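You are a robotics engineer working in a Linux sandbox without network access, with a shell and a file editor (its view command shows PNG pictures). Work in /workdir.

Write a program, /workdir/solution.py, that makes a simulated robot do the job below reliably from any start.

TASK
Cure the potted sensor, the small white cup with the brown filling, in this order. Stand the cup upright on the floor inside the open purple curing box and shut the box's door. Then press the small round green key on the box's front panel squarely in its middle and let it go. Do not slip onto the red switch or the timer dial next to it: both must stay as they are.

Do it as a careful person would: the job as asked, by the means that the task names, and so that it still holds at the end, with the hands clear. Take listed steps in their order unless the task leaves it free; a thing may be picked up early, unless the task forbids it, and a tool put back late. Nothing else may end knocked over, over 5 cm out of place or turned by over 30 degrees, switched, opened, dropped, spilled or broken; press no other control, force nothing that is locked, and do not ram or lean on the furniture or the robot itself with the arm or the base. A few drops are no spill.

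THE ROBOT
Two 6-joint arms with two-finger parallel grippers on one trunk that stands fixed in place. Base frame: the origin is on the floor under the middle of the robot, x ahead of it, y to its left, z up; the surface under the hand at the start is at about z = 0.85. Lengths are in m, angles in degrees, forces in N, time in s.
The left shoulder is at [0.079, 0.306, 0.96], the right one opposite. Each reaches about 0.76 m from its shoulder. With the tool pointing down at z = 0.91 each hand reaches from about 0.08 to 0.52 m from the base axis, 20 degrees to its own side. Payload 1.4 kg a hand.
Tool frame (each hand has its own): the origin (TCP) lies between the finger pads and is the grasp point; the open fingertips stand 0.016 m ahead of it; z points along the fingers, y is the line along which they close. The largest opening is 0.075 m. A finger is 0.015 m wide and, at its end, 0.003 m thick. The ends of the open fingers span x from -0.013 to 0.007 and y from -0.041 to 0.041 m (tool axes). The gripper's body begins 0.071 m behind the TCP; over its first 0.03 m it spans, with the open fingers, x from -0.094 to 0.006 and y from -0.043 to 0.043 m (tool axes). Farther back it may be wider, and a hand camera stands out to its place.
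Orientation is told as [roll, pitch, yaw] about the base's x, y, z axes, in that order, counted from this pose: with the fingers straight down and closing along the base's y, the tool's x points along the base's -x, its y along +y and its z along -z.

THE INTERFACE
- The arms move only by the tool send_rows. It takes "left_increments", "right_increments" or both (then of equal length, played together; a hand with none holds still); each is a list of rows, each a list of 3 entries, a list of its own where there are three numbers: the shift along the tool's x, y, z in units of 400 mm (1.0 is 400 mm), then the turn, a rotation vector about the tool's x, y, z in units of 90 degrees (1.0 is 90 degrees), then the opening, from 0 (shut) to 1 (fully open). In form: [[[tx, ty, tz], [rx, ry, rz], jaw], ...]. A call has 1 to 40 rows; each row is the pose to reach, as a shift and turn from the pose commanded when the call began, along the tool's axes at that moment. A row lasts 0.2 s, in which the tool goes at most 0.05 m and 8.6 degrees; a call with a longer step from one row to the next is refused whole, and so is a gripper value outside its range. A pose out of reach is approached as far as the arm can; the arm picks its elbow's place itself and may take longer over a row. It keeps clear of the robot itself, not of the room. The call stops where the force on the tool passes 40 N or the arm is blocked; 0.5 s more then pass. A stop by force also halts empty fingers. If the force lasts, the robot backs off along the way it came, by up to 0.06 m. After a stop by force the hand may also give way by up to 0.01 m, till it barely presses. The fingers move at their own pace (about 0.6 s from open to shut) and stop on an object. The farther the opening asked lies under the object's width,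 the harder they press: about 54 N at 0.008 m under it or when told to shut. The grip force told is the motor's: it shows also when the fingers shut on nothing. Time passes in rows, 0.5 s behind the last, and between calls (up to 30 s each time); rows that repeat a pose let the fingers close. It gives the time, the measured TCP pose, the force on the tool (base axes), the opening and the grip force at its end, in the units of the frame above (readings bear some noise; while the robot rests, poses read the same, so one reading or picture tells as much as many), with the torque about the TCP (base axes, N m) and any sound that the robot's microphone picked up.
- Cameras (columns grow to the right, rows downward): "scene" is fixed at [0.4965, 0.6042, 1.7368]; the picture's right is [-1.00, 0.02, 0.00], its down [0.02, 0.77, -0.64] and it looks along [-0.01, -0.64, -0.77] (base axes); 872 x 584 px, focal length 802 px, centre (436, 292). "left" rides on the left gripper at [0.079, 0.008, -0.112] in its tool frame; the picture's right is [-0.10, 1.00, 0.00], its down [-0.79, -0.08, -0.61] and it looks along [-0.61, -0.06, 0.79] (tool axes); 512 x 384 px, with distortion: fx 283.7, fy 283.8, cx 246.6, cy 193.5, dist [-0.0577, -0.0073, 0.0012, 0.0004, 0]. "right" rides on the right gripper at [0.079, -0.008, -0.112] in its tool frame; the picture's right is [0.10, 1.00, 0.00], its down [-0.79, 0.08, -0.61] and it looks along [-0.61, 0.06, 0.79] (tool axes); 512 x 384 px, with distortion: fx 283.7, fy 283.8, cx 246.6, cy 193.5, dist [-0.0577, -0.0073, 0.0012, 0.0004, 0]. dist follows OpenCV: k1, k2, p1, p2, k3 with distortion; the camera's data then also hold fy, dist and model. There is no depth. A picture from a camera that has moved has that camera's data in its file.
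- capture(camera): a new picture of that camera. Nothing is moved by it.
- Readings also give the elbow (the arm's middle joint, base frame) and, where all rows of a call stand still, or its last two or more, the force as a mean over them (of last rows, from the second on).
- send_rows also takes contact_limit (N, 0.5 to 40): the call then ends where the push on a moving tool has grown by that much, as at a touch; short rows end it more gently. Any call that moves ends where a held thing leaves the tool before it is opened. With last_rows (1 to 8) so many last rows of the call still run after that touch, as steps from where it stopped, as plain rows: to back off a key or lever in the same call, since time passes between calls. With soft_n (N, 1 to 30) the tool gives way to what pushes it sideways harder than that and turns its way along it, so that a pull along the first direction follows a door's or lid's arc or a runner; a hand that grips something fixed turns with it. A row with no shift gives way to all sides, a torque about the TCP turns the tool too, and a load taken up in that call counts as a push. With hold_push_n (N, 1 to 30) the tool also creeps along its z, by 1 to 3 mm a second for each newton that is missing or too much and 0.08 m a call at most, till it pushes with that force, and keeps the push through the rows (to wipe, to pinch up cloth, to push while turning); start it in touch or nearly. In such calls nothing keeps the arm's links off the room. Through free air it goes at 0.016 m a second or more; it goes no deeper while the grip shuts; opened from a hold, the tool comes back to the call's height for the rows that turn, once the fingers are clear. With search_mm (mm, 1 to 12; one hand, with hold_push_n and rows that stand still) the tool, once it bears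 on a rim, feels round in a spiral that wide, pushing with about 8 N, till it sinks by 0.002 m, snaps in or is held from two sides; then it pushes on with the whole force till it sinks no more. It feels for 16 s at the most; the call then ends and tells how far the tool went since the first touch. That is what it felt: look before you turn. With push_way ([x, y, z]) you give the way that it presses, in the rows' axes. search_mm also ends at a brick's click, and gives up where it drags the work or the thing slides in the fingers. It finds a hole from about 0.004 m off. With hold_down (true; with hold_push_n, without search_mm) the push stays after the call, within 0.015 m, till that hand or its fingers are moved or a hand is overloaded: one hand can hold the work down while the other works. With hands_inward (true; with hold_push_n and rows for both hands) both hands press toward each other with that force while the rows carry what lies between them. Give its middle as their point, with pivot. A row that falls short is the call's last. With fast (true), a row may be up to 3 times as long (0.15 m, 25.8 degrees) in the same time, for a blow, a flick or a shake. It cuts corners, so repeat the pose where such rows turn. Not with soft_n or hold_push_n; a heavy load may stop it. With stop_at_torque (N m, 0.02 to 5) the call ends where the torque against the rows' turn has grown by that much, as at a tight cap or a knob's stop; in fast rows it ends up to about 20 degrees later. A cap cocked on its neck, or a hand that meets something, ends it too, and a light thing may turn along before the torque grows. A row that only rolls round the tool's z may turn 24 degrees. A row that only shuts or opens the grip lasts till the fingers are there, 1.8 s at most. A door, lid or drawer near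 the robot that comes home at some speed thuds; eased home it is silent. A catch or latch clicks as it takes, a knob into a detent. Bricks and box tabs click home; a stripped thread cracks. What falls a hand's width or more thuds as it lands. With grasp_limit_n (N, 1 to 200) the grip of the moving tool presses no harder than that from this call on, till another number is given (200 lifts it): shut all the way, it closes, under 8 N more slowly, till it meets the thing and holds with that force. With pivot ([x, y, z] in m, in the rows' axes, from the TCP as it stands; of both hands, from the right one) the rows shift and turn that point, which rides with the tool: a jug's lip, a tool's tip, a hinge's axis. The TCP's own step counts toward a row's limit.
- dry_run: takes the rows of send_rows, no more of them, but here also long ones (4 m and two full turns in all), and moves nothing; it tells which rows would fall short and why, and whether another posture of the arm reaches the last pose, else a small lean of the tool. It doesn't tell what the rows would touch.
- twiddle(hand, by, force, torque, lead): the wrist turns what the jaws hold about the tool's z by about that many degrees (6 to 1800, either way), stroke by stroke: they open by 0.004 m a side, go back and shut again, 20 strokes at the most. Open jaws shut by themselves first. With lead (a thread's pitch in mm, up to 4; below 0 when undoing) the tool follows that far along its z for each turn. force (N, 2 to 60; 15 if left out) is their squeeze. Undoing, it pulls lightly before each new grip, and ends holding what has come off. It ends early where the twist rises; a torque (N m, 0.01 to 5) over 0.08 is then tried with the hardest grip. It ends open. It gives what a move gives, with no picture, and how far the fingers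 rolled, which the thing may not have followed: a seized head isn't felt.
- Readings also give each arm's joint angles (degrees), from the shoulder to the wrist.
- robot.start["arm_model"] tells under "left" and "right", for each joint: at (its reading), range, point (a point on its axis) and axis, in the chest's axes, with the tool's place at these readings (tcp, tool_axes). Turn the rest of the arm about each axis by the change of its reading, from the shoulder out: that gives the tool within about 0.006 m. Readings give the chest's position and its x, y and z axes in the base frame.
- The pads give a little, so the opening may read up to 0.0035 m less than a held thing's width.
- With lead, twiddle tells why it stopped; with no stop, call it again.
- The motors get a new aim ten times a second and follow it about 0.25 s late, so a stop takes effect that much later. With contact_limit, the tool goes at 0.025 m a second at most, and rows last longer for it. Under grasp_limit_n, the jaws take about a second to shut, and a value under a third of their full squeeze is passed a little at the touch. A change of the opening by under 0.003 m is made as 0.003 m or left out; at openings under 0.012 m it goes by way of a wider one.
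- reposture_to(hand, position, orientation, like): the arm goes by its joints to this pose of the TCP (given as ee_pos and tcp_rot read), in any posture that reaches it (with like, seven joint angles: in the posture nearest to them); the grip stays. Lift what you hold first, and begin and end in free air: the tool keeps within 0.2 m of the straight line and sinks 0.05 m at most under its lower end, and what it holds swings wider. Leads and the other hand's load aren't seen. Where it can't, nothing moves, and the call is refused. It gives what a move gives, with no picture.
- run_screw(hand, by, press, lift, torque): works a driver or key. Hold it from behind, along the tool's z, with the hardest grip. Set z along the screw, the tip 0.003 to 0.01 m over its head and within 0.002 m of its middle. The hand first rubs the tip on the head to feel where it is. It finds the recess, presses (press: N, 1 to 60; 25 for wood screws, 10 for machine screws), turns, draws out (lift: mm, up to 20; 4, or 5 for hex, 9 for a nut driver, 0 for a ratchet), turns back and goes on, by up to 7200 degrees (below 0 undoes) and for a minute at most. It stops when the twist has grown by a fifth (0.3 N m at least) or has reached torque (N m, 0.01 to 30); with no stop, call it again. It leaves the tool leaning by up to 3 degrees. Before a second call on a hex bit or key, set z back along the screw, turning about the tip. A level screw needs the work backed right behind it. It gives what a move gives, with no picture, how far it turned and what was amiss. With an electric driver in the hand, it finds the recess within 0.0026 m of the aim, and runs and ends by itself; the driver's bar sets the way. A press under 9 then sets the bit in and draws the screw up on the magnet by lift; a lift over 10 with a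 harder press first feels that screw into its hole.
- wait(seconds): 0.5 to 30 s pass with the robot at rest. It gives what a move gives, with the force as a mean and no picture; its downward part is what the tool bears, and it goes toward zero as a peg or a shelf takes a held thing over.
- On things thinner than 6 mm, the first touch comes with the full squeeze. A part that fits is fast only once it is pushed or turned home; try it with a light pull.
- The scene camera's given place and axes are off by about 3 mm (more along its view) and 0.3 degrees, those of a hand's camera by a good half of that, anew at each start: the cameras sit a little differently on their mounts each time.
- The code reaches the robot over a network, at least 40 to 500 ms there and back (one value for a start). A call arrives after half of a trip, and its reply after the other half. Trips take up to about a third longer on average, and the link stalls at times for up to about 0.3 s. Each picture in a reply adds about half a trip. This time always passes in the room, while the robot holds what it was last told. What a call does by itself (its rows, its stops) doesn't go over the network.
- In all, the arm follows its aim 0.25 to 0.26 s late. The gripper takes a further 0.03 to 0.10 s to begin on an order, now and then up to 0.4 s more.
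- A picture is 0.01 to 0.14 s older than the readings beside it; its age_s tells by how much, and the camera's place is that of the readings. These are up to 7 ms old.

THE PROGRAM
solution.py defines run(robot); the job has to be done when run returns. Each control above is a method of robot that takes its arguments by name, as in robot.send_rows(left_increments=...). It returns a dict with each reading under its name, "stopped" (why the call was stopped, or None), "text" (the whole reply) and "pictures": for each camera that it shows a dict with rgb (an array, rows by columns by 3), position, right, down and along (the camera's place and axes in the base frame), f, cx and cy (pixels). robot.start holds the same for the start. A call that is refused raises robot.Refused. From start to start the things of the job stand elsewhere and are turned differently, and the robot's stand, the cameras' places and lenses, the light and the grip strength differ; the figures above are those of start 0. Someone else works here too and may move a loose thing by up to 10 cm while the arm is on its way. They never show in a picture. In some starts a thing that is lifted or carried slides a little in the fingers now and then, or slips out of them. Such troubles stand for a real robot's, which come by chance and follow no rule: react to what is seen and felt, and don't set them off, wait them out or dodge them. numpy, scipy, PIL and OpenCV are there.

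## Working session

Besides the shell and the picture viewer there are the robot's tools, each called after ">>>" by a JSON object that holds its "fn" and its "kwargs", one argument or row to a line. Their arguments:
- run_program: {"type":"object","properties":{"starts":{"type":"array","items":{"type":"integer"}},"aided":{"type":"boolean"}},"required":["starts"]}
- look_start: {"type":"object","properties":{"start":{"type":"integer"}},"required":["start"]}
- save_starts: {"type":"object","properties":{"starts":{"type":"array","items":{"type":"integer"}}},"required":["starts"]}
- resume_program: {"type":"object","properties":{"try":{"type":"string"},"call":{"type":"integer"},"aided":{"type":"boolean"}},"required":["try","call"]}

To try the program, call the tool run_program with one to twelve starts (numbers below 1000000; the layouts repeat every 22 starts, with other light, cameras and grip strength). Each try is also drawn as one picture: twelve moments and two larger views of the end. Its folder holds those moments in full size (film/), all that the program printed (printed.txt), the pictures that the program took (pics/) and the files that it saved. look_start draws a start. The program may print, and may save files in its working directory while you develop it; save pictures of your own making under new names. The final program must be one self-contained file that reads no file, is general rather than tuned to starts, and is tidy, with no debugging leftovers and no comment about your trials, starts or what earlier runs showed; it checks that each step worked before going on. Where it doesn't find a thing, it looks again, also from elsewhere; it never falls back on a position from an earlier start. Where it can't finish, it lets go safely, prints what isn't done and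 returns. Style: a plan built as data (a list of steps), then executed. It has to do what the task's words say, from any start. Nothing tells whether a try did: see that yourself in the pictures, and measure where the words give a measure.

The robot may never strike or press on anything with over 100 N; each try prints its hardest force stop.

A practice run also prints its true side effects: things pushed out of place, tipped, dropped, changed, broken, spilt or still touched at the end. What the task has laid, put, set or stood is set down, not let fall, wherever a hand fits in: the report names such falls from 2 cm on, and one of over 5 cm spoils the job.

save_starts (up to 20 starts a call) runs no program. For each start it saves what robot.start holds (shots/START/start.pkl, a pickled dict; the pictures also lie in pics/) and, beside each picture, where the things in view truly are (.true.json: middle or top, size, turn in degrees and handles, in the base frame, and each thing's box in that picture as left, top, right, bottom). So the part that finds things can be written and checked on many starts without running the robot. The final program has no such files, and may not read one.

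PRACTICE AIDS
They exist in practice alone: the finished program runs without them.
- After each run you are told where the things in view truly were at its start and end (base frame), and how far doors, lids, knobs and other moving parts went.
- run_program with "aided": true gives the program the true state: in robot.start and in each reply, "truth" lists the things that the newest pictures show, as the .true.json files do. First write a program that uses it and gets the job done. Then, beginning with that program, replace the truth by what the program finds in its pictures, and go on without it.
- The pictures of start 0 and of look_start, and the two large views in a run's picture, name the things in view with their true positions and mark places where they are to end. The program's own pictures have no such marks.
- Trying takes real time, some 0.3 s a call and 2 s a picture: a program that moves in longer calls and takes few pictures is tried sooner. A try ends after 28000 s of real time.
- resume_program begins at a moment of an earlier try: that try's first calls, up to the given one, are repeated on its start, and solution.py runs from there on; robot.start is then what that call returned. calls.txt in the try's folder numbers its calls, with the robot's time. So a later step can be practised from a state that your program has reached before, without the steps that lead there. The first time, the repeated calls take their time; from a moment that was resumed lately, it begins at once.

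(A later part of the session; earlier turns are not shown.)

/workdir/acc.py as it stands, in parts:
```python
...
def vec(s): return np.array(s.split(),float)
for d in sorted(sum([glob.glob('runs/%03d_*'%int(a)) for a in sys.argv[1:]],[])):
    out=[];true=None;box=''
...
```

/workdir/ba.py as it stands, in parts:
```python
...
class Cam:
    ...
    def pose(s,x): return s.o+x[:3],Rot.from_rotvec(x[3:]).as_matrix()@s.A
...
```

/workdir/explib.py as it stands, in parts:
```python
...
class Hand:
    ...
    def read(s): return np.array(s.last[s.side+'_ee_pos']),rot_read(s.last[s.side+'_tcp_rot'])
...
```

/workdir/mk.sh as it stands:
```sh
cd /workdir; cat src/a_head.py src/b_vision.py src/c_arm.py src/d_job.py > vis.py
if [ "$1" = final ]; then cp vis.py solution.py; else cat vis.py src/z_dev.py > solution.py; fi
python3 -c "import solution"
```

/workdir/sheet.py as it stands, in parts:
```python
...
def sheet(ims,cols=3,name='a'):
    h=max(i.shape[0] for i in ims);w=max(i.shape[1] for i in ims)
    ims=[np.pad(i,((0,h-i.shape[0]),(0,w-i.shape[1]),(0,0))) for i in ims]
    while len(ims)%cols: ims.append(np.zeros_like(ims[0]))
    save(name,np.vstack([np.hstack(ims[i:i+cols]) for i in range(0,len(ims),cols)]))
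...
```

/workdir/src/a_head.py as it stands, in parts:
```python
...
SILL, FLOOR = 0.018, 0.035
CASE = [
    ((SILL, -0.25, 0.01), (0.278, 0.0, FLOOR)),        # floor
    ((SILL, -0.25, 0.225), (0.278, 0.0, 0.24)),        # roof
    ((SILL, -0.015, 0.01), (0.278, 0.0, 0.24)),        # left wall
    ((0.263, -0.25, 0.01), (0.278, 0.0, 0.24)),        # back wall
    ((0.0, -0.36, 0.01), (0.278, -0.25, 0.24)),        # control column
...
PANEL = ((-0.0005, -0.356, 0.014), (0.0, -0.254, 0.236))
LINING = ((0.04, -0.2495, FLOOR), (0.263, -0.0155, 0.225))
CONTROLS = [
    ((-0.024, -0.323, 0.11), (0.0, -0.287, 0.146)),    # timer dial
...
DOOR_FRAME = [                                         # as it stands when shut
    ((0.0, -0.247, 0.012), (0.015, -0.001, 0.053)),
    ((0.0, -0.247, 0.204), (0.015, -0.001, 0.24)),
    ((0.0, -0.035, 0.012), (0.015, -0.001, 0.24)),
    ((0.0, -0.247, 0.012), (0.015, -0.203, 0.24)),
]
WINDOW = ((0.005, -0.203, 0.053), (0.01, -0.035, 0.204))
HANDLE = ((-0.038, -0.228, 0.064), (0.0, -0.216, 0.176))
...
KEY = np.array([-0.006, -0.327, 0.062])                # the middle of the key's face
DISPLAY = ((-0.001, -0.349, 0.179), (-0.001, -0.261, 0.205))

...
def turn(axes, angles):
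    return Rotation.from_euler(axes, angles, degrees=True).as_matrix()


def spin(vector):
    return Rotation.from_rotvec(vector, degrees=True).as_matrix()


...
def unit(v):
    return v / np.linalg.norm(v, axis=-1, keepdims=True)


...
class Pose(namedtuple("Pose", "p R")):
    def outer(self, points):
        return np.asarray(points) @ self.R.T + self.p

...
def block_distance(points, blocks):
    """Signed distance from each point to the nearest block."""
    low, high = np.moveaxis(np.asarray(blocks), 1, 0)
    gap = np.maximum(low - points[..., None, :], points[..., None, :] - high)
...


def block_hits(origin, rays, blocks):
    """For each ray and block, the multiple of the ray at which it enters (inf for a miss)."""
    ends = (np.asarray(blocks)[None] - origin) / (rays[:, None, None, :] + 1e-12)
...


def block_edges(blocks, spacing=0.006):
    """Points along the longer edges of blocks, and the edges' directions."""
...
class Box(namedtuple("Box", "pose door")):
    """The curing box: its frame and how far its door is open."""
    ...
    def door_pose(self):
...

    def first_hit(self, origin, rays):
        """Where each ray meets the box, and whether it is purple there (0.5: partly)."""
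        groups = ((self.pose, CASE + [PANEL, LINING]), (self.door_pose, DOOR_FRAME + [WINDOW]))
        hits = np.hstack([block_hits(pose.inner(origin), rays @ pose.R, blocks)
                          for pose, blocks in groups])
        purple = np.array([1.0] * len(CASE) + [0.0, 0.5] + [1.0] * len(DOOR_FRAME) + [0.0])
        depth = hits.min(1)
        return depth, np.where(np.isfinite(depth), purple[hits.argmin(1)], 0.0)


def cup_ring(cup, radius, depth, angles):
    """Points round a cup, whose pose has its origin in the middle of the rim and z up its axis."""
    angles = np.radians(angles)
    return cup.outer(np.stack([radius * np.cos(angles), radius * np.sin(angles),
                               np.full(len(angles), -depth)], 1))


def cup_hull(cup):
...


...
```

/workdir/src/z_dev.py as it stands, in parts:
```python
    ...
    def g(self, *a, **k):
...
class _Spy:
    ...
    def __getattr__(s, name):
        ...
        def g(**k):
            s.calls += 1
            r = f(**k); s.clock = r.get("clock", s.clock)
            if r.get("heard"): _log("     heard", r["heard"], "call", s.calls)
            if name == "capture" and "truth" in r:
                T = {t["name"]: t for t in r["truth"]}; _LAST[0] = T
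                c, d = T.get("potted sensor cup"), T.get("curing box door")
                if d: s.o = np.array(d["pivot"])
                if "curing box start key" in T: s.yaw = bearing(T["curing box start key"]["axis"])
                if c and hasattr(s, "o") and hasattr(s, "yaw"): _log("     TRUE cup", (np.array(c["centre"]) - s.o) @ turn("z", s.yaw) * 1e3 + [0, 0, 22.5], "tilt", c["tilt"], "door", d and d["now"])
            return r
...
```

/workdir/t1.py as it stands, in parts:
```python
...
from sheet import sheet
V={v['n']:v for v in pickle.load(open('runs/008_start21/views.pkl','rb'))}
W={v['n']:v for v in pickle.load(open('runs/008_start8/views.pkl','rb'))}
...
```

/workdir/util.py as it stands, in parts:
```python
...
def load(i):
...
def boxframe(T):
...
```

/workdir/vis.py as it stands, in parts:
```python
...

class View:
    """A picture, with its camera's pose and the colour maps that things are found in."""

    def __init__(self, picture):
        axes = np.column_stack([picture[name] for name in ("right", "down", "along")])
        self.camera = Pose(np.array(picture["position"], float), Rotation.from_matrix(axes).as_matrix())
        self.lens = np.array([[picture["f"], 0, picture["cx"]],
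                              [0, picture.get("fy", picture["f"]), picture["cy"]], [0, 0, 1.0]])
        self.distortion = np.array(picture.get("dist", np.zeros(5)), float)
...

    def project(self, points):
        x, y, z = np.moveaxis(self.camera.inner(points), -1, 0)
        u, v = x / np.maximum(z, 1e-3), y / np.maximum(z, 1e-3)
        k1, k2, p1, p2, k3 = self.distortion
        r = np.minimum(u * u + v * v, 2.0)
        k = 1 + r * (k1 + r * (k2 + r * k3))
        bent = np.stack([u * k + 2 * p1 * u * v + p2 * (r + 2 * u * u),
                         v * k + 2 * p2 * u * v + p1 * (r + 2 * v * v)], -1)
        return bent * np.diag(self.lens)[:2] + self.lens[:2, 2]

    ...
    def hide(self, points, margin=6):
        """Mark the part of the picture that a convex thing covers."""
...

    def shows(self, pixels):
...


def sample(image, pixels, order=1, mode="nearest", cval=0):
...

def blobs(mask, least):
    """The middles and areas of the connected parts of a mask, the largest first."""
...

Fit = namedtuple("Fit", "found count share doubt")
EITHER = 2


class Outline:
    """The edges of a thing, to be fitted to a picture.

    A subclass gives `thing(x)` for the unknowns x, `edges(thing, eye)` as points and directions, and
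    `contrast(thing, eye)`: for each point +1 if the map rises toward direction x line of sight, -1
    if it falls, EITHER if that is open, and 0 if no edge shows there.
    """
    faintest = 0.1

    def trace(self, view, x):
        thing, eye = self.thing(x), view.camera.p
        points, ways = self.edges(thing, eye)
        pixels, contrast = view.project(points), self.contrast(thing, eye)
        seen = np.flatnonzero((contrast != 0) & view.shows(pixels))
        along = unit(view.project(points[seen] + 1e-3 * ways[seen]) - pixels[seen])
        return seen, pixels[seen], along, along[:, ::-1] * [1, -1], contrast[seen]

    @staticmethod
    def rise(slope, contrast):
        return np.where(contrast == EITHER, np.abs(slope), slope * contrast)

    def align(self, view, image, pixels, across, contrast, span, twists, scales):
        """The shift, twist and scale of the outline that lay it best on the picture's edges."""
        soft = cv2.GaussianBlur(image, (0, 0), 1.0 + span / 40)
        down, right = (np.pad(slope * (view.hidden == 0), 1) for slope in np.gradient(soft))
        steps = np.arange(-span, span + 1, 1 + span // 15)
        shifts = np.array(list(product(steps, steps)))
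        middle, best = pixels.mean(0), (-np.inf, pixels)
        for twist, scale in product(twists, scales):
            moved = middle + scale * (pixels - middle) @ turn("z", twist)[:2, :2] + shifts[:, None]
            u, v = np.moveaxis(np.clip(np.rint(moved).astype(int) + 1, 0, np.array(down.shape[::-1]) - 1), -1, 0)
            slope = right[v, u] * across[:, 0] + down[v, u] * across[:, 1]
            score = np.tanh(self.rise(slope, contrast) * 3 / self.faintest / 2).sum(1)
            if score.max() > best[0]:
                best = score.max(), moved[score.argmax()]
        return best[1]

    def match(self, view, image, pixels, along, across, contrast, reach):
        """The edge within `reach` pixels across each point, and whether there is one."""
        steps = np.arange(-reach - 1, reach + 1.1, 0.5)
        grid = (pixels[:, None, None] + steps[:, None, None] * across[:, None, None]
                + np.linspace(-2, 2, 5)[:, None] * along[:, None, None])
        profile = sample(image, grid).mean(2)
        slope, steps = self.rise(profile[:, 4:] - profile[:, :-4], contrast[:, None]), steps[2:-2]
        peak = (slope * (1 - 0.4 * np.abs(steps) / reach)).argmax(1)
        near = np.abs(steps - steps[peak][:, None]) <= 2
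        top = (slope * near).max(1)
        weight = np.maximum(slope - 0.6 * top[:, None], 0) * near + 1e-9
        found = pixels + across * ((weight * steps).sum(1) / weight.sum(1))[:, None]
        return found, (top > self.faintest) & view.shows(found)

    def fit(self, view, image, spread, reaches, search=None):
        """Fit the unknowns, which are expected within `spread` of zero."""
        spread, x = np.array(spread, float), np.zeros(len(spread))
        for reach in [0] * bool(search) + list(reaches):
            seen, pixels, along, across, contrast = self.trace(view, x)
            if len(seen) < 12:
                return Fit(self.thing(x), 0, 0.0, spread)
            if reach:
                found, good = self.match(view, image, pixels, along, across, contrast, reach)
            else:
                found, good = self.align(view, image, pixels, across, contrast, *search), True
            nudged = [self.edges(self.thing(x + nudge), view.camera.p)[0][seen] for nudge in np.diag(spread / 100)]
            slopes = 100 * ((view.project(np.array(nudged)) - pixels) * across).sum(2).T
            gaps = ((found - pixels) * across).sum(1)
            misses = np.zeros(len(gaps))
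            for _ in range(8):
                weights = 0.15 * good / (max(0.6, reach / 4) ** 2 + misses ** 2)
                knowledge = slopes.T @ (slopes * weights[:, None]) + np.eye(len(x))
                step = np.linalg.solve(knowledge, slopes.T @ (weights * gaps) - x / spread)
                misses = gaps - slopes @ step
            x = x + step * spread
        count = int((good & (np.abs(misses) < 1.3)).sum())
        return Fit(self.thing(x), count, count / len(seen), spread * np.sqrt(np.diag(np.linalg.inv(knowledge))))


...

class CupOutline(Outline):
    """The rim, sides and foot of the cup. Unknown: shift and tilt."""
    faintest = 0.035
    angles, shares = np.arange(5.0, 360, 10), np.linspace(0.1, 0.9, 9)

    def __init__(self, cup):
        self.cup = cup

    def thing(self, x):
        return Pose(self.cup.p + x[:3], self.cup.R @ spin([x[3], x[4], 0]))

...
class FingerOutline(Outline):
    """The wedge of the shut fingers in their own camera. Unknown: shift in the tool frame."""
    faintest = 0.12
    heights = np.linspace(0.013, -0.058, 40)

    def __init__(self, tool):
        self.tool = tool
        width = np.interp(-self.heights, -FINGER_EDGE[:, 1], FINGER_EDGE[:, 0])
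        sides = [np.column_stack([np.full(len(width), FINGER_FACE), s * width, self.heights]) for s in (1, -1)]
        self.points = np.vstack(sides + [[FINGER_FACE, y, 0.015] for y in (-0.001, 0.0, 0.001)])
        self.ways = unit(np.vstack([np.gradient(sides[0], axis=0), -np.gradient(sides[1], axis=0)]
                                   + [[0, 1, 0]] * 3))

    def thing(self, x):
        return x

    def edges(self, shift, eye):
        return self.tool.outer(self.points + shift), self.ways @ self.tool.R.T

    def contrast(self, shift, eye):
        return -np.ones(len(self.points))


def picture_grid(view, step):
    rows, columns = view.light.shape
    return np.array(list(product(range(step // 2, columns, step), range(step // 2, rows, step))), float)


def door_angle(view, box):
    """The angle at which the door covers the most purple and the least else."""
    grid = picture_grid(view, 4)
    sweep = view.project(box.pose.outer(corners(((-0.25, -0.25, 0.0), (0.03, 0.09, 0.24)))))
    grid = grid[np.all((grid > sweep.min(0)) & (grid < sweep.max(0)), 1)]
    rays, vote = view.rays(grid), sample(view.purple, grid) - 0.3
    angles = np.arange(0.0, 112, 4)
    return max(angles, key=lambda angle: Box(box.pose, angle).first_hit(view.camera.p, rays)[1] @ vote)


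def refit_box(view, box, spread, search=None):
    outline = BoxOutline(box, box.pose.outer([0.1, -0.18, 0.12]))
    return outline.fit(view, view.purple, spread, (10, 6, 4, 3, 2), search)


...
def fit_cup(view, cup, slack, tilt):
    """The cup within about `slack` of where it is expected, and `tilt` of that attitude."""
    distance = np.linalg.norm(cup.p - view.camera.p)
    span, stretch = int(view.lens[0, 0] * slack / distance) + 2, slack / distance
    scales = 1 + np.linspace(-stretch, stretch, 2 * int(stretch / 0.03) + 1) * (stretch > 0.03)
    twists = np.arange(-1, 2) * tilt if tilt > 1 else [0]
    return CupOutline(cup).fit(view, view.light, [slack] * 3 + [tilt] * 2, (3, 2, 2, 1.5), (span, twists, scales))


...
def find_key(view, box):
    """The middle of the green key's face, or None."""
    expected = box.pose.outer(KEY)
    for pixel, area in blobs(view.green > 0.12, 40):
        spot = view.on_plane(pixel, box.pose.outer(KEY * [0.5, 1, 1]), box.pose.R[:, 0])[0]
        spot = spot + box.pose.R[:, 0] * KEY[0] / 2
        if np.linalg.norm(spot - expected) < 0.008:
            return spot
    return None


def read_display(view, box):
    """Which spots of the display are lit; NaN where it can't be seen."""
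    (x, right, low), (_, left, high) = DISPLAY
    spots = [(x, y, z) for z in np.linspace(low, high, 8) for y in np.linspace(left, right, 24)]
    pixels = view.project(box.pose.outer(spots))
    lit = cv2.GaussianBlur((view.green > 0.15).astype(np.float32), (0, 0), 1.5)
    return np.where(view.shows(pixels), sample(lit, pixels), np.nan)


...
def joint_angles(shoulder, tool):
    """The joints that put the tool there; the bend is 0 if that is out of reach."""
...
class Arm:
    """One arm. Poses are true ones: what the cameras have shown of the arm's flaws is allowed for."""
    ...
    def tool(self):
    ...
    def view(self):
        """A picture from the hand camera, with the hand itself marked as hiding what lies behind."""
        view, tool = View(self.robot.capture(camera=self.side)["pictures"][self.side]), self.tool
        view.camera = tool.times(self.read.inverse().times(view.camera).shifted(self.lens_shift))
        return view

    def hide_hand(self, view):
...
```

View /workdir/v/a.png

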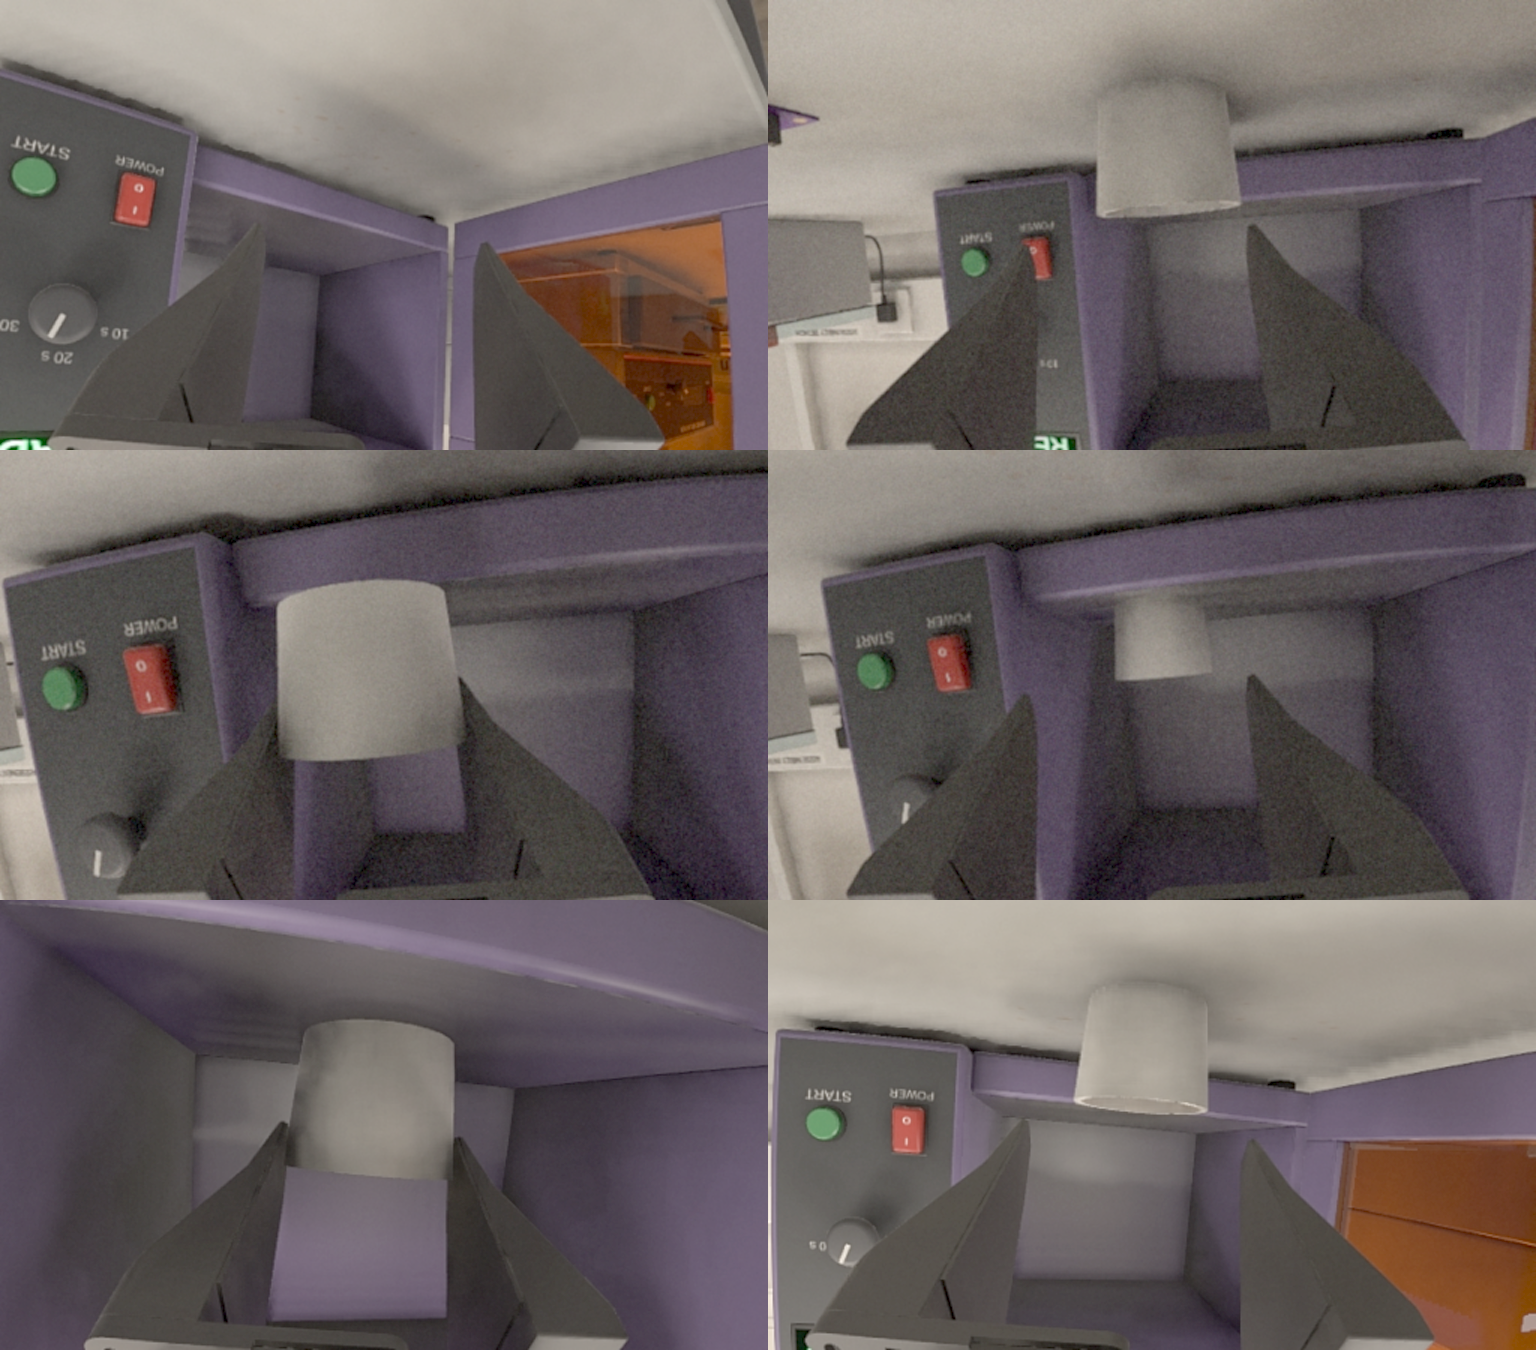

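```bash
cd /workdir && python3 - <<'E'
s=open('src/b_vision.py').read()
a=s.index('class View:');b=s.index('    def project(self, points):')
s=s[:a]+'''PURPLE, LIGHT, GREEN, RED = range(4)                   # the maps of a picture that edges are sought in


class View:
    """A picture, with its camera's pose and the colour maps that things are found in."""

    def __init__(self, picture):
        axes = np.column_stack([picture[name] for name in ("right", "down", "along")])
        self.camera = Pose(np.array(picture["position"], float), Rotation.from_matrix(axes).as_matrix())
        self.lens = np.array([[picture["f"], 0, picture["cx"]],
                              [0, picture.get("fy", picture["f"]), picture["cy"]], [0, 0, 1.0]])
        self.distortion = np.array(picture.get("dist", np.zeros(5)), float)
        rgb = cv2.GaussianBlur(picture["rgb"].astype(np.float32), (0, 0), 0.8)
        red, green, blue = np.moveaxis(rgb / (rgb.mean(2, keepdims=True) + 12), 2, 0)
        purple = np.minimum(0.2 * red + 0.8 * blue - green + 0.03, 0.14 + 2 * (red - green))
        self.maps = np.array([np.clip(purple / 0.18, 0, 1), 0.45 * np.sqrt(rgb.mean(2)),
                              np.maximum(rgb[..., 1] - rgb[..., [0, 2]].max(2), 0) / 30,
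                              np.maximum(rgb[..., 0] - rgb[..., 1:].max(2), 0) / 60])
        self.brown = np.minimum(red - green, green - blue)
        self.hidden = np.zeros(rgb.shape[:2], np.uint8)
        self.placed = False                            # whether the box in it has placed the camera

'''+s[b:]
a=s.index('class Outline:');b=s.index('class CupOutline')
s=s[:a]+'''class Outline:
    """The edges of a thing, to be fitted to a picture.

    A subclass gives `thing(x)` for the unknowns x, `edges(thing, eye)` as points and directions, the
    `layers` (maps) that they show in, and `contrast(thing, eye)`: for each point +1 if the map rises
    toward direction x line of sight, -1 if it falls, EITHER if that is open, 0 if no edge shows there.
    """
    faintest, layers = 0.15, LIGHT

    def trace(self, view, x):
        thing, eye = self.thing(x), view.camera.p
        points, ways = self.edges(thing, eye)
        pixels, contrast = view.project(points), self.contrast(thing, eye)
        seen = np.flatnonzero((contrast != 0) & view.shows(pixels))
        along = unit(view.project(points[seen] + 1e-3 * ways[seen]) - pixels[seen])
        return Trace(seen, pixels[seen], along, along[:, ::-1] * [1, -1], contrast[seen],
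                     np.broadcast_to(self.layers, len(points))[seen])

    @staticmethod
    def rise(slope, contrast):
        return np.where(contrast == EITHER, np.abs(slope), slope * contrast)

    def align(self, view, trace, span, twists, scales):
        """The traced pixels, shifted, twisted and scaled to lie best on the picture's edges."""
        soft = [cv2.GaussianBlur(layer, (0, 0), 1.0 + span / 40) for layer in view.maps]
        down, right = (np.pad(slope * (view.hidden == 0), [(0, 0), (1, 1), (1, 1)])
                       for slope in np.gradient(soft, axis=(1, 2)))
        steps = np.arange(-span, span + 1, 1 + span // 15)
        shifts = np.array(list(product(steps, steps)))[:, None]
        middle, best = trace.pixels.mean(0), (-np.inf, trace.pixels)
        for twist, scale in product(twists, scales):
            moved = middle + scale * (trace.pixels - middle) @ turn("z", twist)[:2, :2] + shifts
            u, v = np.moveaxis(np.clip(np.rint(moved).astype(int) + 1, 0, np.array(down.shape[:0:-1]) - 1), -1, 0)
            slope = right[trace.layers, v, u] * trace.across[:, 0] + down[trace.layers, v, u] * trace.across[:, 1]
            score = np.tanh(1.5 * self.rise(slope, trace.contrast) / self.faintest).sum(1)
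            if score.max() > best[0]:
                best = score.max(), moved[score.argmax()]
        return best[1]

    def match(self, view, trace, reach):
        """The edge within `reach` pixels across each point, and whether there is one."""
        steps = np.arange(-reach - 1, reach + 1.1, 0.5)
        grid = (trace.pixels[:, None, None] + steps[:, None, None] * trace.across[:, None, None]
                + np.linspace(-3, 3, 5)[:, None] * trace.along[:, None, None])
        profile = np.zeros(grid.shape[:2])
        for layer in set(trace.layers):
            profile[trace.layers == layer] = sample(view.maps[layer], grid[trace.layers == layer]).mean(2)
        slope, steps = self.rise(profile[:, 4:] - profile[:, :-4], trace.contrast[:, None]), steps[2:-2]
        peak = (slope * (1 - 0.4 * np.abs(steps) / reach)).argmax(1)
        near = np.abs(steps - steps[peak][:, None]) <= 2
        top = (slope * near).max(1)
        weight = np.maximum(slope - 0.6 * top[:, None], 0) * near + 1e-9
        found = trace.pixels + trace.across * ((weight * steps).sum(1) / weight.sum(1))[:, None]
        return found, (top > self.faintest) & view.shows(found)

    def fit(self, view, spread, reaches, search=None):
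        """Fit the unknowns, which are expected within `spread` of zero."""
        spread, x = np.array(spread, float), np.zeros(len(spread))
        for reach in [0] * bool(search) + list(reaches):
            trace = self.trace(view, x)
            if len(trace.seen) < 12:
                return Fit(self.thing(x), 0, 0.0, spread)
            found, good = self.match(view, trace, reach) if reach else (self.align(view, trace, *search), True)
            nudged = [self.edges(self.thing(x + nudge), view.camera.p)[0][trace.seen]
                      for nudge in np.diag(spread / 100)]
            slopes = 100 * ((view.project(np.array(nudged)) - trace.pixels) * trace.across).sum(2).T
            gaps = ((found - trace.pixels) * trace.across).sum(1)
            misses = np.zeros(len(gaps))
            for _ in range(8):
                weights = 0.15 * good / (max(0.6, reach / 4) ** 2 + misses ** 2)
                knowledge = slopes.T @ (slopes * weights[:, None]) + np.eye(len(x))
                step = np.linalg.solve(knowledge, slopes.T @ (weights * gaps) - x / spread)
                misses = gaps - slopes @ step
            x = x + step * spread
        count = int((good & (np.abs(misses) < 1.3)).sum())
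        return Fit(self.thing(x), count, count / len(gaps), spread * np.sqrt(np.diag(np.linalg.inv(knowledge))))


def panel_mark(x, y, z):
    """Points and directions of a closed line that runs round a mark on the panel, through y and z."""
    points = np.column_stack([np.full(len(y), x), y, z])
    ahead = np.roll(points, -1, 0)
    return (points + ahead) / 2, unit(ahead - points)


class BoxOutline(Outline):
    """The box's purple parts, inner corners, key and switch. Unknown: shift, turn about `pivot`, door."""
    round_, square = np.radians(np.arange(0, 360, 15)), np.interp(np.arange(0, 4, 1 / 6), range(5), [-1, 1, 1, -1, -1])
    parts = [(PURPLE, block_edges(CASE + [PANEL])), (LIGHT, block_edges([CAVITY], 0.008)),
             (GREEN, panel_mark(KEY[0] + 0.002, KEY[1] + KEY_RADIUS * np.cos(round_), KEY[2] + KEY_RADIUS * np.sin(round_))),
             (RED, panel_mark(SWITCH[0], SWITCH[1] + 0.009 * square, SWITCH[2] + 0.014 * np.roll(square, 6)))]
    case = [np.vstack(lines) for lines in zip(*(lines for _, lines in parts))]
    frame = block_edges(DOOR_FRAME)
    layers = np.concatenate([np.full(len(lines[0]), layer) for layer, lines in parts + [(PURPLE, frame)]])

    def __init__(self, box, pivot):
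        self.box, self.pivot = box, pivot

    def thing(self, x):
        twist = spin(x[3:6])
        return Box(Pose(self.pivot + twist @ (self.box.pose.p - self.pivot) + x[:3], twist @ self.box.pose.R),
                   self.box.door + x[6])

    def edges(self, box, eye):
        parts = ((box.pose, self.case), (box.door_pose, self.frame))
        return (np.vstack([pose.outer(points) for pose, (points, _) in parts]),
                np.vstack([ways @ pose.R.T for pose, (_, ways) in parts]))

    def contrast(self, box, eye):
        points, ways = self.edges(box, eye)
        aside = 0.0012 * unit(np.cross(ways, points - eye))
        (depth, purple), (other_depth, other) = (box.first_hit(eye, points - eye + s * aside) for s in (1, -1))
        in_front = np.minimum(depth, other_depth) > 0.96
        facing = box.pose.inner(eye)[0] < -0.1
        inner = EITHER * (facing and box.door > 45) * (box.pose.inner(points)[:, 0] > 0.04)
        return np.choose(self.layers, [np.trunc(purple - other), inner, -1 * facing, -1 * facing]) * in_front


'''+s[b:]
s=s.replace('Fit = namedtuple("Fit", "found count share doubt")','Fit = namedtuple("Fit", "found count share doubt")\nTrace = namedtuple("Trace", "seen pixels along across contrast layers")')
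s=s.replace("faintest = 0.035","faintest = 0.075").replace("    faintest = 0.12\n","")
s=s.replace("view.light.shape","view.hidden.shape").replace("outline.fit(view, view.purple, ","outline.fit(view, ").replace("fit(view, view.light, ","fit(view, ").replace("view.purple","view.maps[PURPLE]")
s=s.replace("blobs(view.green > 0.12, 40)","blobs(view.maps[GREEN] > 0.4, 40)").replace("(view.green > 0.15)","(view.maps[GREEN] > 0.5)")
open('src/b_vision.py','w').write(s)
s=open('src/a_head.py').read()
s=s.replace("LINING = (","CAVITY = ((SILL, -0.25, FLOOR), (0.263, -0.015, 0.225))\nLINING = (")
s=s.replace("DISPLAY = (","KEY_RADIUS = 0.01\nSWITCH = np.array([-0.005, -0.28, 0.062])\nDISPLAY = (")
open('src/a_head.py','w').write(s)
s=open('src/d_job.py').read()
s=s.replace("fit(view, view.purple, ","fit(view, ").replace("fit(view, view.light, ","fit(view, ")
open('src/d_job.py','w').write(s)
s=open('src/z_dev.py').read()
s=s.replace("view, image, spread","view, spread")
open('src/z_dev.py','w').write(s)
E
sh mk.sh
cat > rep.py <<'E'
import pickle,glob
from util import load,boxframe
from sheet import sheet
from vis import *
np.set_printoptions(precision=1,suppress=True,linewidth=170)
class Fake:
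    def capture(self,camera): return {'pictures':{camera:self.p}}
def views(*runs):
    """yield (dir, record, arm, view, box, true cup in believed frame)"""
    for d in sorted(sum([glob.glob('runs/%03d_*'%a) if isinstance(a,int) else [a] for a in runs],[])):
        st=int(d.split('start')[1]);s,T=load(st%22);R,o=boxframe(T);true=Pose(o,R)
        f=Fake();f.start=s
        for r in pickle.load(open(d+'/views.pkl','rb')):
            if not r['box']: continue
            a=Arm(f,r['side']);a.read=Pose(*r['read']);a.joints=joint_angles(a.shoulder,a.read);a.opening=r['opening'];a.flaws=r['flaws'].copy()
            a.held=r['held'] and Pose(*r['held']);f.p=r['pic'];v=a.view();a.hide_hand(v)
            box=Box(Pose(*r['box'][0]),r['box'][1]);c=r['truth'] and r['truth'].get('potted sensor cup')
            cup=box.pose.outer(true.inner(c['centre'])+[0,0,0.022]) if c else None
            r['tilt']=c and c['tilt']
            yield d,r,a,v,box,cup
def draw(r,v,*pairs,k=1):
    im=cv2.resize((255*(r['pic']['rgb']/255)**.6).astype(np.uint8),None,fx=k,fy=k,interpolation=cv2.INTER_CUBIC)
    for ol,th in pairs:
        pts=ol.edges(th,v.camera.p)[0][ol.contrast(th,v.camera.p)!=0];px=v.project(pts)
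        for u in px[v.shows(px)]: cv2.circle(im,tuple(int(c) for c in np.rint((u+.5)*k-.5)),1,(255,255,0),-1)
    return im
E
cat > t4.py <<'E'
from rep import *
ims=[]
for d,r,a,v,box,cup in views('runs/008_start21','runs/008_start8'):
    if (d[-2:],r['n']) in [('21',4),('21',16),('t8',14),('t8',11)]:
        ol=BoxOutline(box,a.tool.p);f=ol.fit(v,[.012]*3+[4]*3+[1],(8,5,3,2,2),(25,[0],[1]));print(f.count,f.share)
        ims.append(draw(r,v,(ol,f.found),k=1.5)[:480])
sheet(ims,2)
E
python3 t4.py
```

```text
289 0.878419452887538
218 0.8582677165354331
278 0.8273809523809523
0 0.0
```

View /workdir/v/a.png

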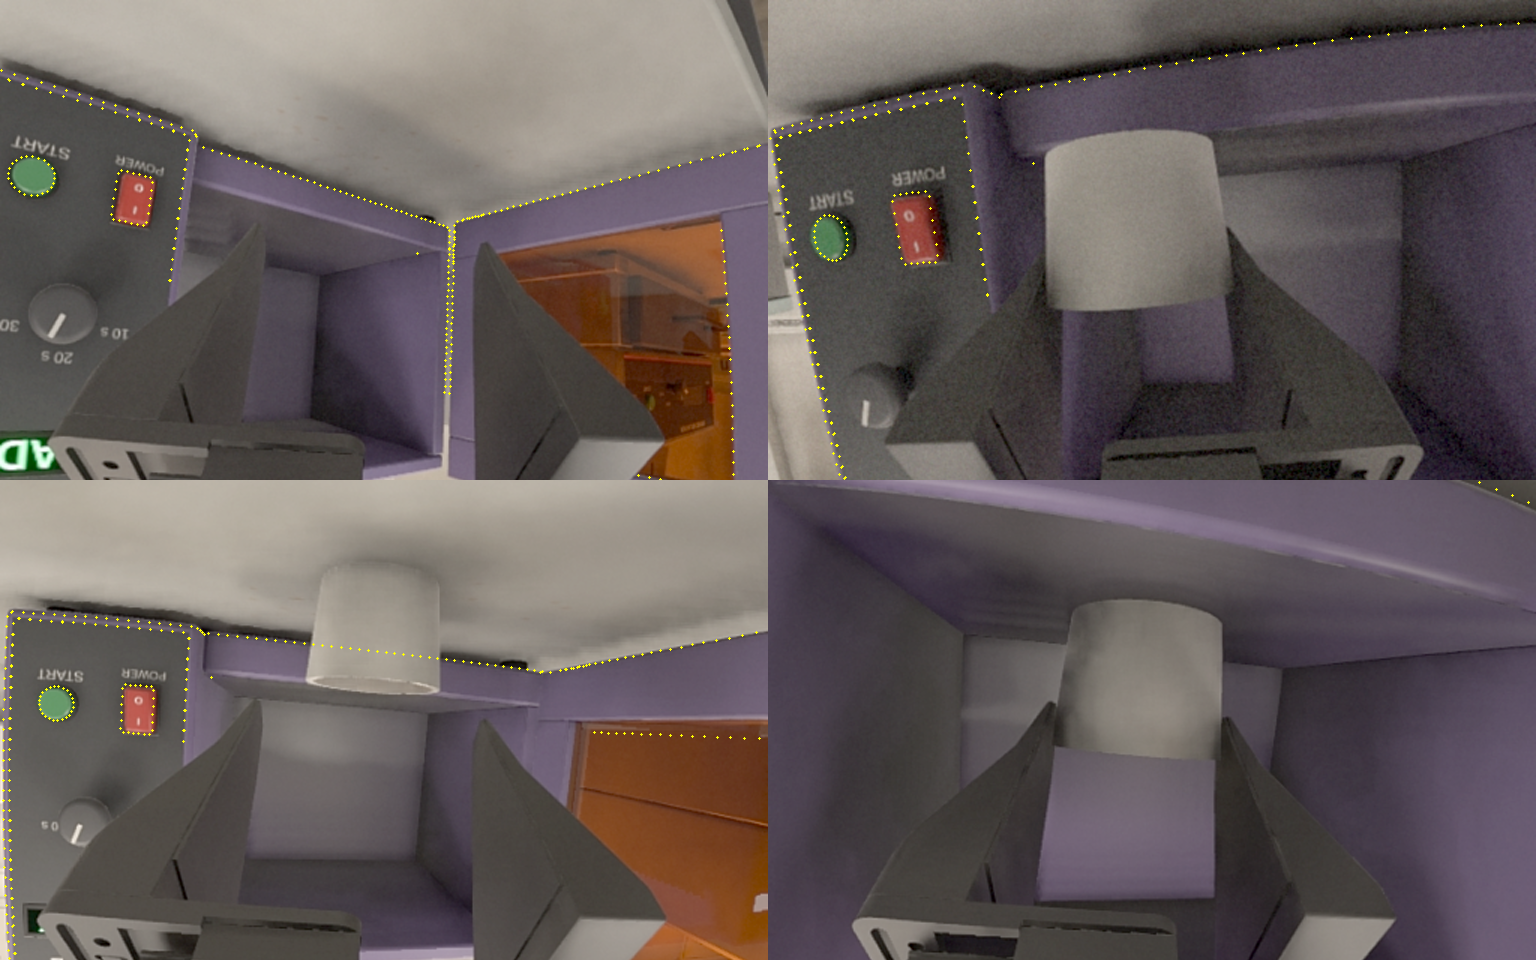

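```bash
cd /workdir && python3 - <<'E'
s=open('src/a_head.py').read()
s=s.replace("LINING = ((0.04, -0.2495, FLOOR), (0.263, -0.0155, 0.225))\n","")
s=s.replace("WINDOW = ((0.005, -0.203, 0.053), (0.01, -0.035, 0.204))","WINDOW = ((0.001, -0.203, 0.053), (0.014, -0.035, 0.204))")
a=s.index('        groups = ((self.pose, CASE');b=s.index('def cup_ring')
s=s[:a]+'''        groups = ((self.pose, CASE + [PANEL]), (self.door_pose, DOOR_FRAME + [WINDOW]))
        hits = np.hstack([block_hits(pose.inner(origin), rays @ pose.R, blocks)
                          for pose, blocks in groups])
        depth = hits.min(1)
        purple = np.array([1.0] * len(CASE) + [0.0] + [1.0] * len(DOOR_FRAME) + [0.0])[hits.argmin(1)]
        spots = self.pose.inner(origin + np.minimum(depth, 99)[:, None] * rays)
        inside = (block_distance(spots, [CAVITY]) < 0.001) & (spots[:, 0] > 0.04)
        return depth, np.where(inside, 0.5, purple) * np.isfinite(depth)


'''+s[b:]
open('src/a_head.py','w').write(s)
E
sh mk.sh
cat > ba2.py <<'E'
from rep import *
import vis,sys
# per-edge offsets
P=np.vstack([BoxOutline.case[0],BoxOutline.frame[0]]);Wd=np.vstack([BoxOutline.case[1],BoxOutline.frame[1]]);nc=len(BoxOutline.case[0])
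keys=[];idx={};cols=[]
for i,(p,w,l) in enumerate(zip(P,Wd,BoxOutline.layers)):
    c=[]
    if l>=2:
        ctr=(KEY if l==2 else SWITCH);rad=(p-ctr)*[0,1,1];n=np.cross(w,[1,0,0]);n=n*np.sign(n@rad)
        c=[(('mark',l,'xyz'[k]),np.eye(3)[k]) for k in range(3)]+[(('mark',l,'size' if l==2 else 'size'+'xyz'[np.abs(n).argmax()]),n)]
    else:
        ax=np.abs(w).argmax()
        for k in range(3):
            if k!=ax: c.append((('door' if i>=nc else 'cav' if l==1 else 'case','xyz'[k],round(p[k],4)),np.eye(3)[k]))
    cols.append([(idx.setdefault(k,len(idx)),v) for k,v in c])
M=len(idx);off=np.zeros(M);D=np.zeros((len(P),M,3))
for i,c in enumerate(cols):
    for j,v in c: D[i,j]=v
base=P.copy();V=[]
for d,r,a,v,box,cup in views(*map(int,sys.argv[1:])):
    if cup is not None: v.hide(cup_hull(Pose(cup,np.eye(3))),8)
    ol=BoxOutline(box,a.tool.p);f=ol.fit(v,[.012]*3+[4]*3+[.5],(8,5,3,2,2),(45,[-4,0,4],[1]))
    if f.count>90: V.append([v,Box(f.found.pose,90.0 if abs(box.door-90)<3 else f.found.door if box.door>3 else 0.0),a.tool.p])
print(len(V))
for it in range(4):
    Q=base+np.einsum('ijk,j->ik',D,off);BoxOutline.case[0]=Q[:nc];BoxOutline.frame=(Q[nc:],BoxOutline.frame[1])
    H=np.eye(M)/(.002**2);g=-off/(.002**2);cnt=np.zeros(M);tot=0
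    for j in (idx[('mark',2,'y')],idx[('mark',2,'z')]): H[j,j]+=1e10
    for k,j in idx.items():
        if k[0]=='cav' and k[1]=='x': H[j,j]=1/.03**2;g[j]=-off[j]/.03**2
    for e in V:
        v,box,pv=e;ol=BoxOutline(box,pv)
        con=ol.contrast
        def c2(b,eye):
            sv=(BoxOutline.case[0],BoxOutline.frame);BoxOutline.case[0]=base[:nc];BoxOutline.frame=(base[nc:],sv[1][1])
            r=con(b,eye);BoxOutline.case[0],BoxOutline.frame=sv;return r
        ol.contrast=c2
        f=ol.fit(v,[.012]*3+[4]*3+[.01],(3,2));e[1]=f.found;ol.box=f.found
        t=ol.trace(v,np.zeros(7));found,good=ol.match(v,t,6 if it<2 else 3);gaps=((found-t.pixels)*t.across).sum(1);tot+=(good&(abs(gaps)<1)).sum()
        pts=ol.edges(f.found,v.camera.p)[0][t.seen]
        G=np.stack([((v.project(pts+1e-4*np.eye(3)[k])-t.pixels)*t.across).sum(1)/1e-4 for k in range(3)],1)
        Jp=np.hstack([G,np.cross(pts-pv,G)])
        Gl=np.where((t.seen>=nc)[:,None],G@f.found.door_pose.R,G@f.found.pose.R);Jd=np.einsum('ijk,ik->ij',D[t.seen],Gl)
        w=.15*good/((2. if it<2 else .8)**2+gaps**2);A=Jp.T@(Jp*w[:,None])+np.diag([1e4]*3+[200]*3);B=Jp.T@(Jd*w[:,None]);Ai=np.linalg.inv(A)
        H+=Jd.T@(Jd*w[:,None])-B.T@Ai@B;g+=Jd.T@(w*gaps)-B.T@Ai@(Jp.T@(w*gaps));cnt+=((np.abs(D[t.seen]).sum(2)>0)&good[:,None]).sum(0)
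    off+=np.linalg.solve(H,g);print(tot)
sd=np.sqrt(np.diag(np.linalg.inv(H)))
for k,j in sorted(idx.items(),key=str):
    if cnt[j]>60: print(k,'%+.1f +-%.1f n=%d'%(off[j]*1e3,sd[j]*1e3,cnt[j]))
E
python3 ba2.py 7 8 | sed 's/np.float64//; s/np.int64//'
```

```text
105
23183
29621
31165
31288
('case', 'x', (-0.0005)) +1.8 +-0.3 n=4956
('case', 'x', (0.0)) +1.4 +-0.3 n=6956
('case', 'x', (0.018)) +0.3 +-0.4 n=2937
('case', 'x', (0.278)) +6.4 +-1.0 n=1665
('case', 'y', (-0.25)) -0.7 +-0.3 n=150
('case', 'y', (-0.254)) -1.7 +-0.1 n=3846
('case', 'y', (-0.356)) +1.8 +-0.1 n=2984
('case', 'y', (-0.36)) +1.3 +-0.1 n=5146
('case', 'y', (0.0)) -2.6 +-0.4 n=1483
('case', 'z', (0.01)) -1.1 +-0.1 n=5542
('case', 'z', (0.014)) +0.2 +-0.1 n=2482
('case', 'z', (0.236)) -2.0 +-0.3 n=600
('case', 'z', (0.24)) -1.3 +-0.3 n=2209
('cav', 'x', (0.263)) -22.5 +-1.2 n=1997
('cav', 'y', (-0.015)) +0.6 +-0.6 n=2080
('cav', 'y', (-0.25)) -0.3 +-0.3 n=782
('cav', 'z', (0.035)) -0.1 +-0.2 n=2256
('cav', 'z', (0.225)) +0.6 +-0.4 n=771
('door', 'x', (0.0)) +1.3 +-0.5 n=1729
('door', 'x', (0.015)) -2.3 +-0.5 n=4546
('door', 'y', (-0.001)) +3.8 +-0.5 n=950
('door', 'y', (-0.035)) -1.9 +-0.4 n=553
('door', 'y', (-0.203)) +1.6 +-0.3 n=462
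('door', 'y', (-0.247)) +0.8 +-0.3 n=323
('door', 'z', (0.012)) -0.4 +-0.2 n=1526
('door', 'z', (0.053)) -4.8 +-0.2 n=764
('door', 'z', (0.204)) -1.4 +-0.3 n=510
('door', 'z', (0.24)) -0.5 +-0.3 n=1187
('mark', (2), 'size') -0.8 +-0.0 n=1507
('mark', (2), 'x') +1.0 +-0.4 n=1507
('mark', (2), 'y') -0.0 +-0.0 n=1507
('mark', (2), 'z') +0.0 +-0.0 n=1507
('mark', (3), 'sizey') -0.5 +-0.1 n=714
('mark', (3), 'sizez') -0.8 +-0.1 n=729
('mark', (3), 'x') +1.1 +-0.4 n=1443
('mark', (3), 'y') +0.2 +-0.1 n=1443
('mark', (3), 'z') +0.6 +-0.1 n=1443
```

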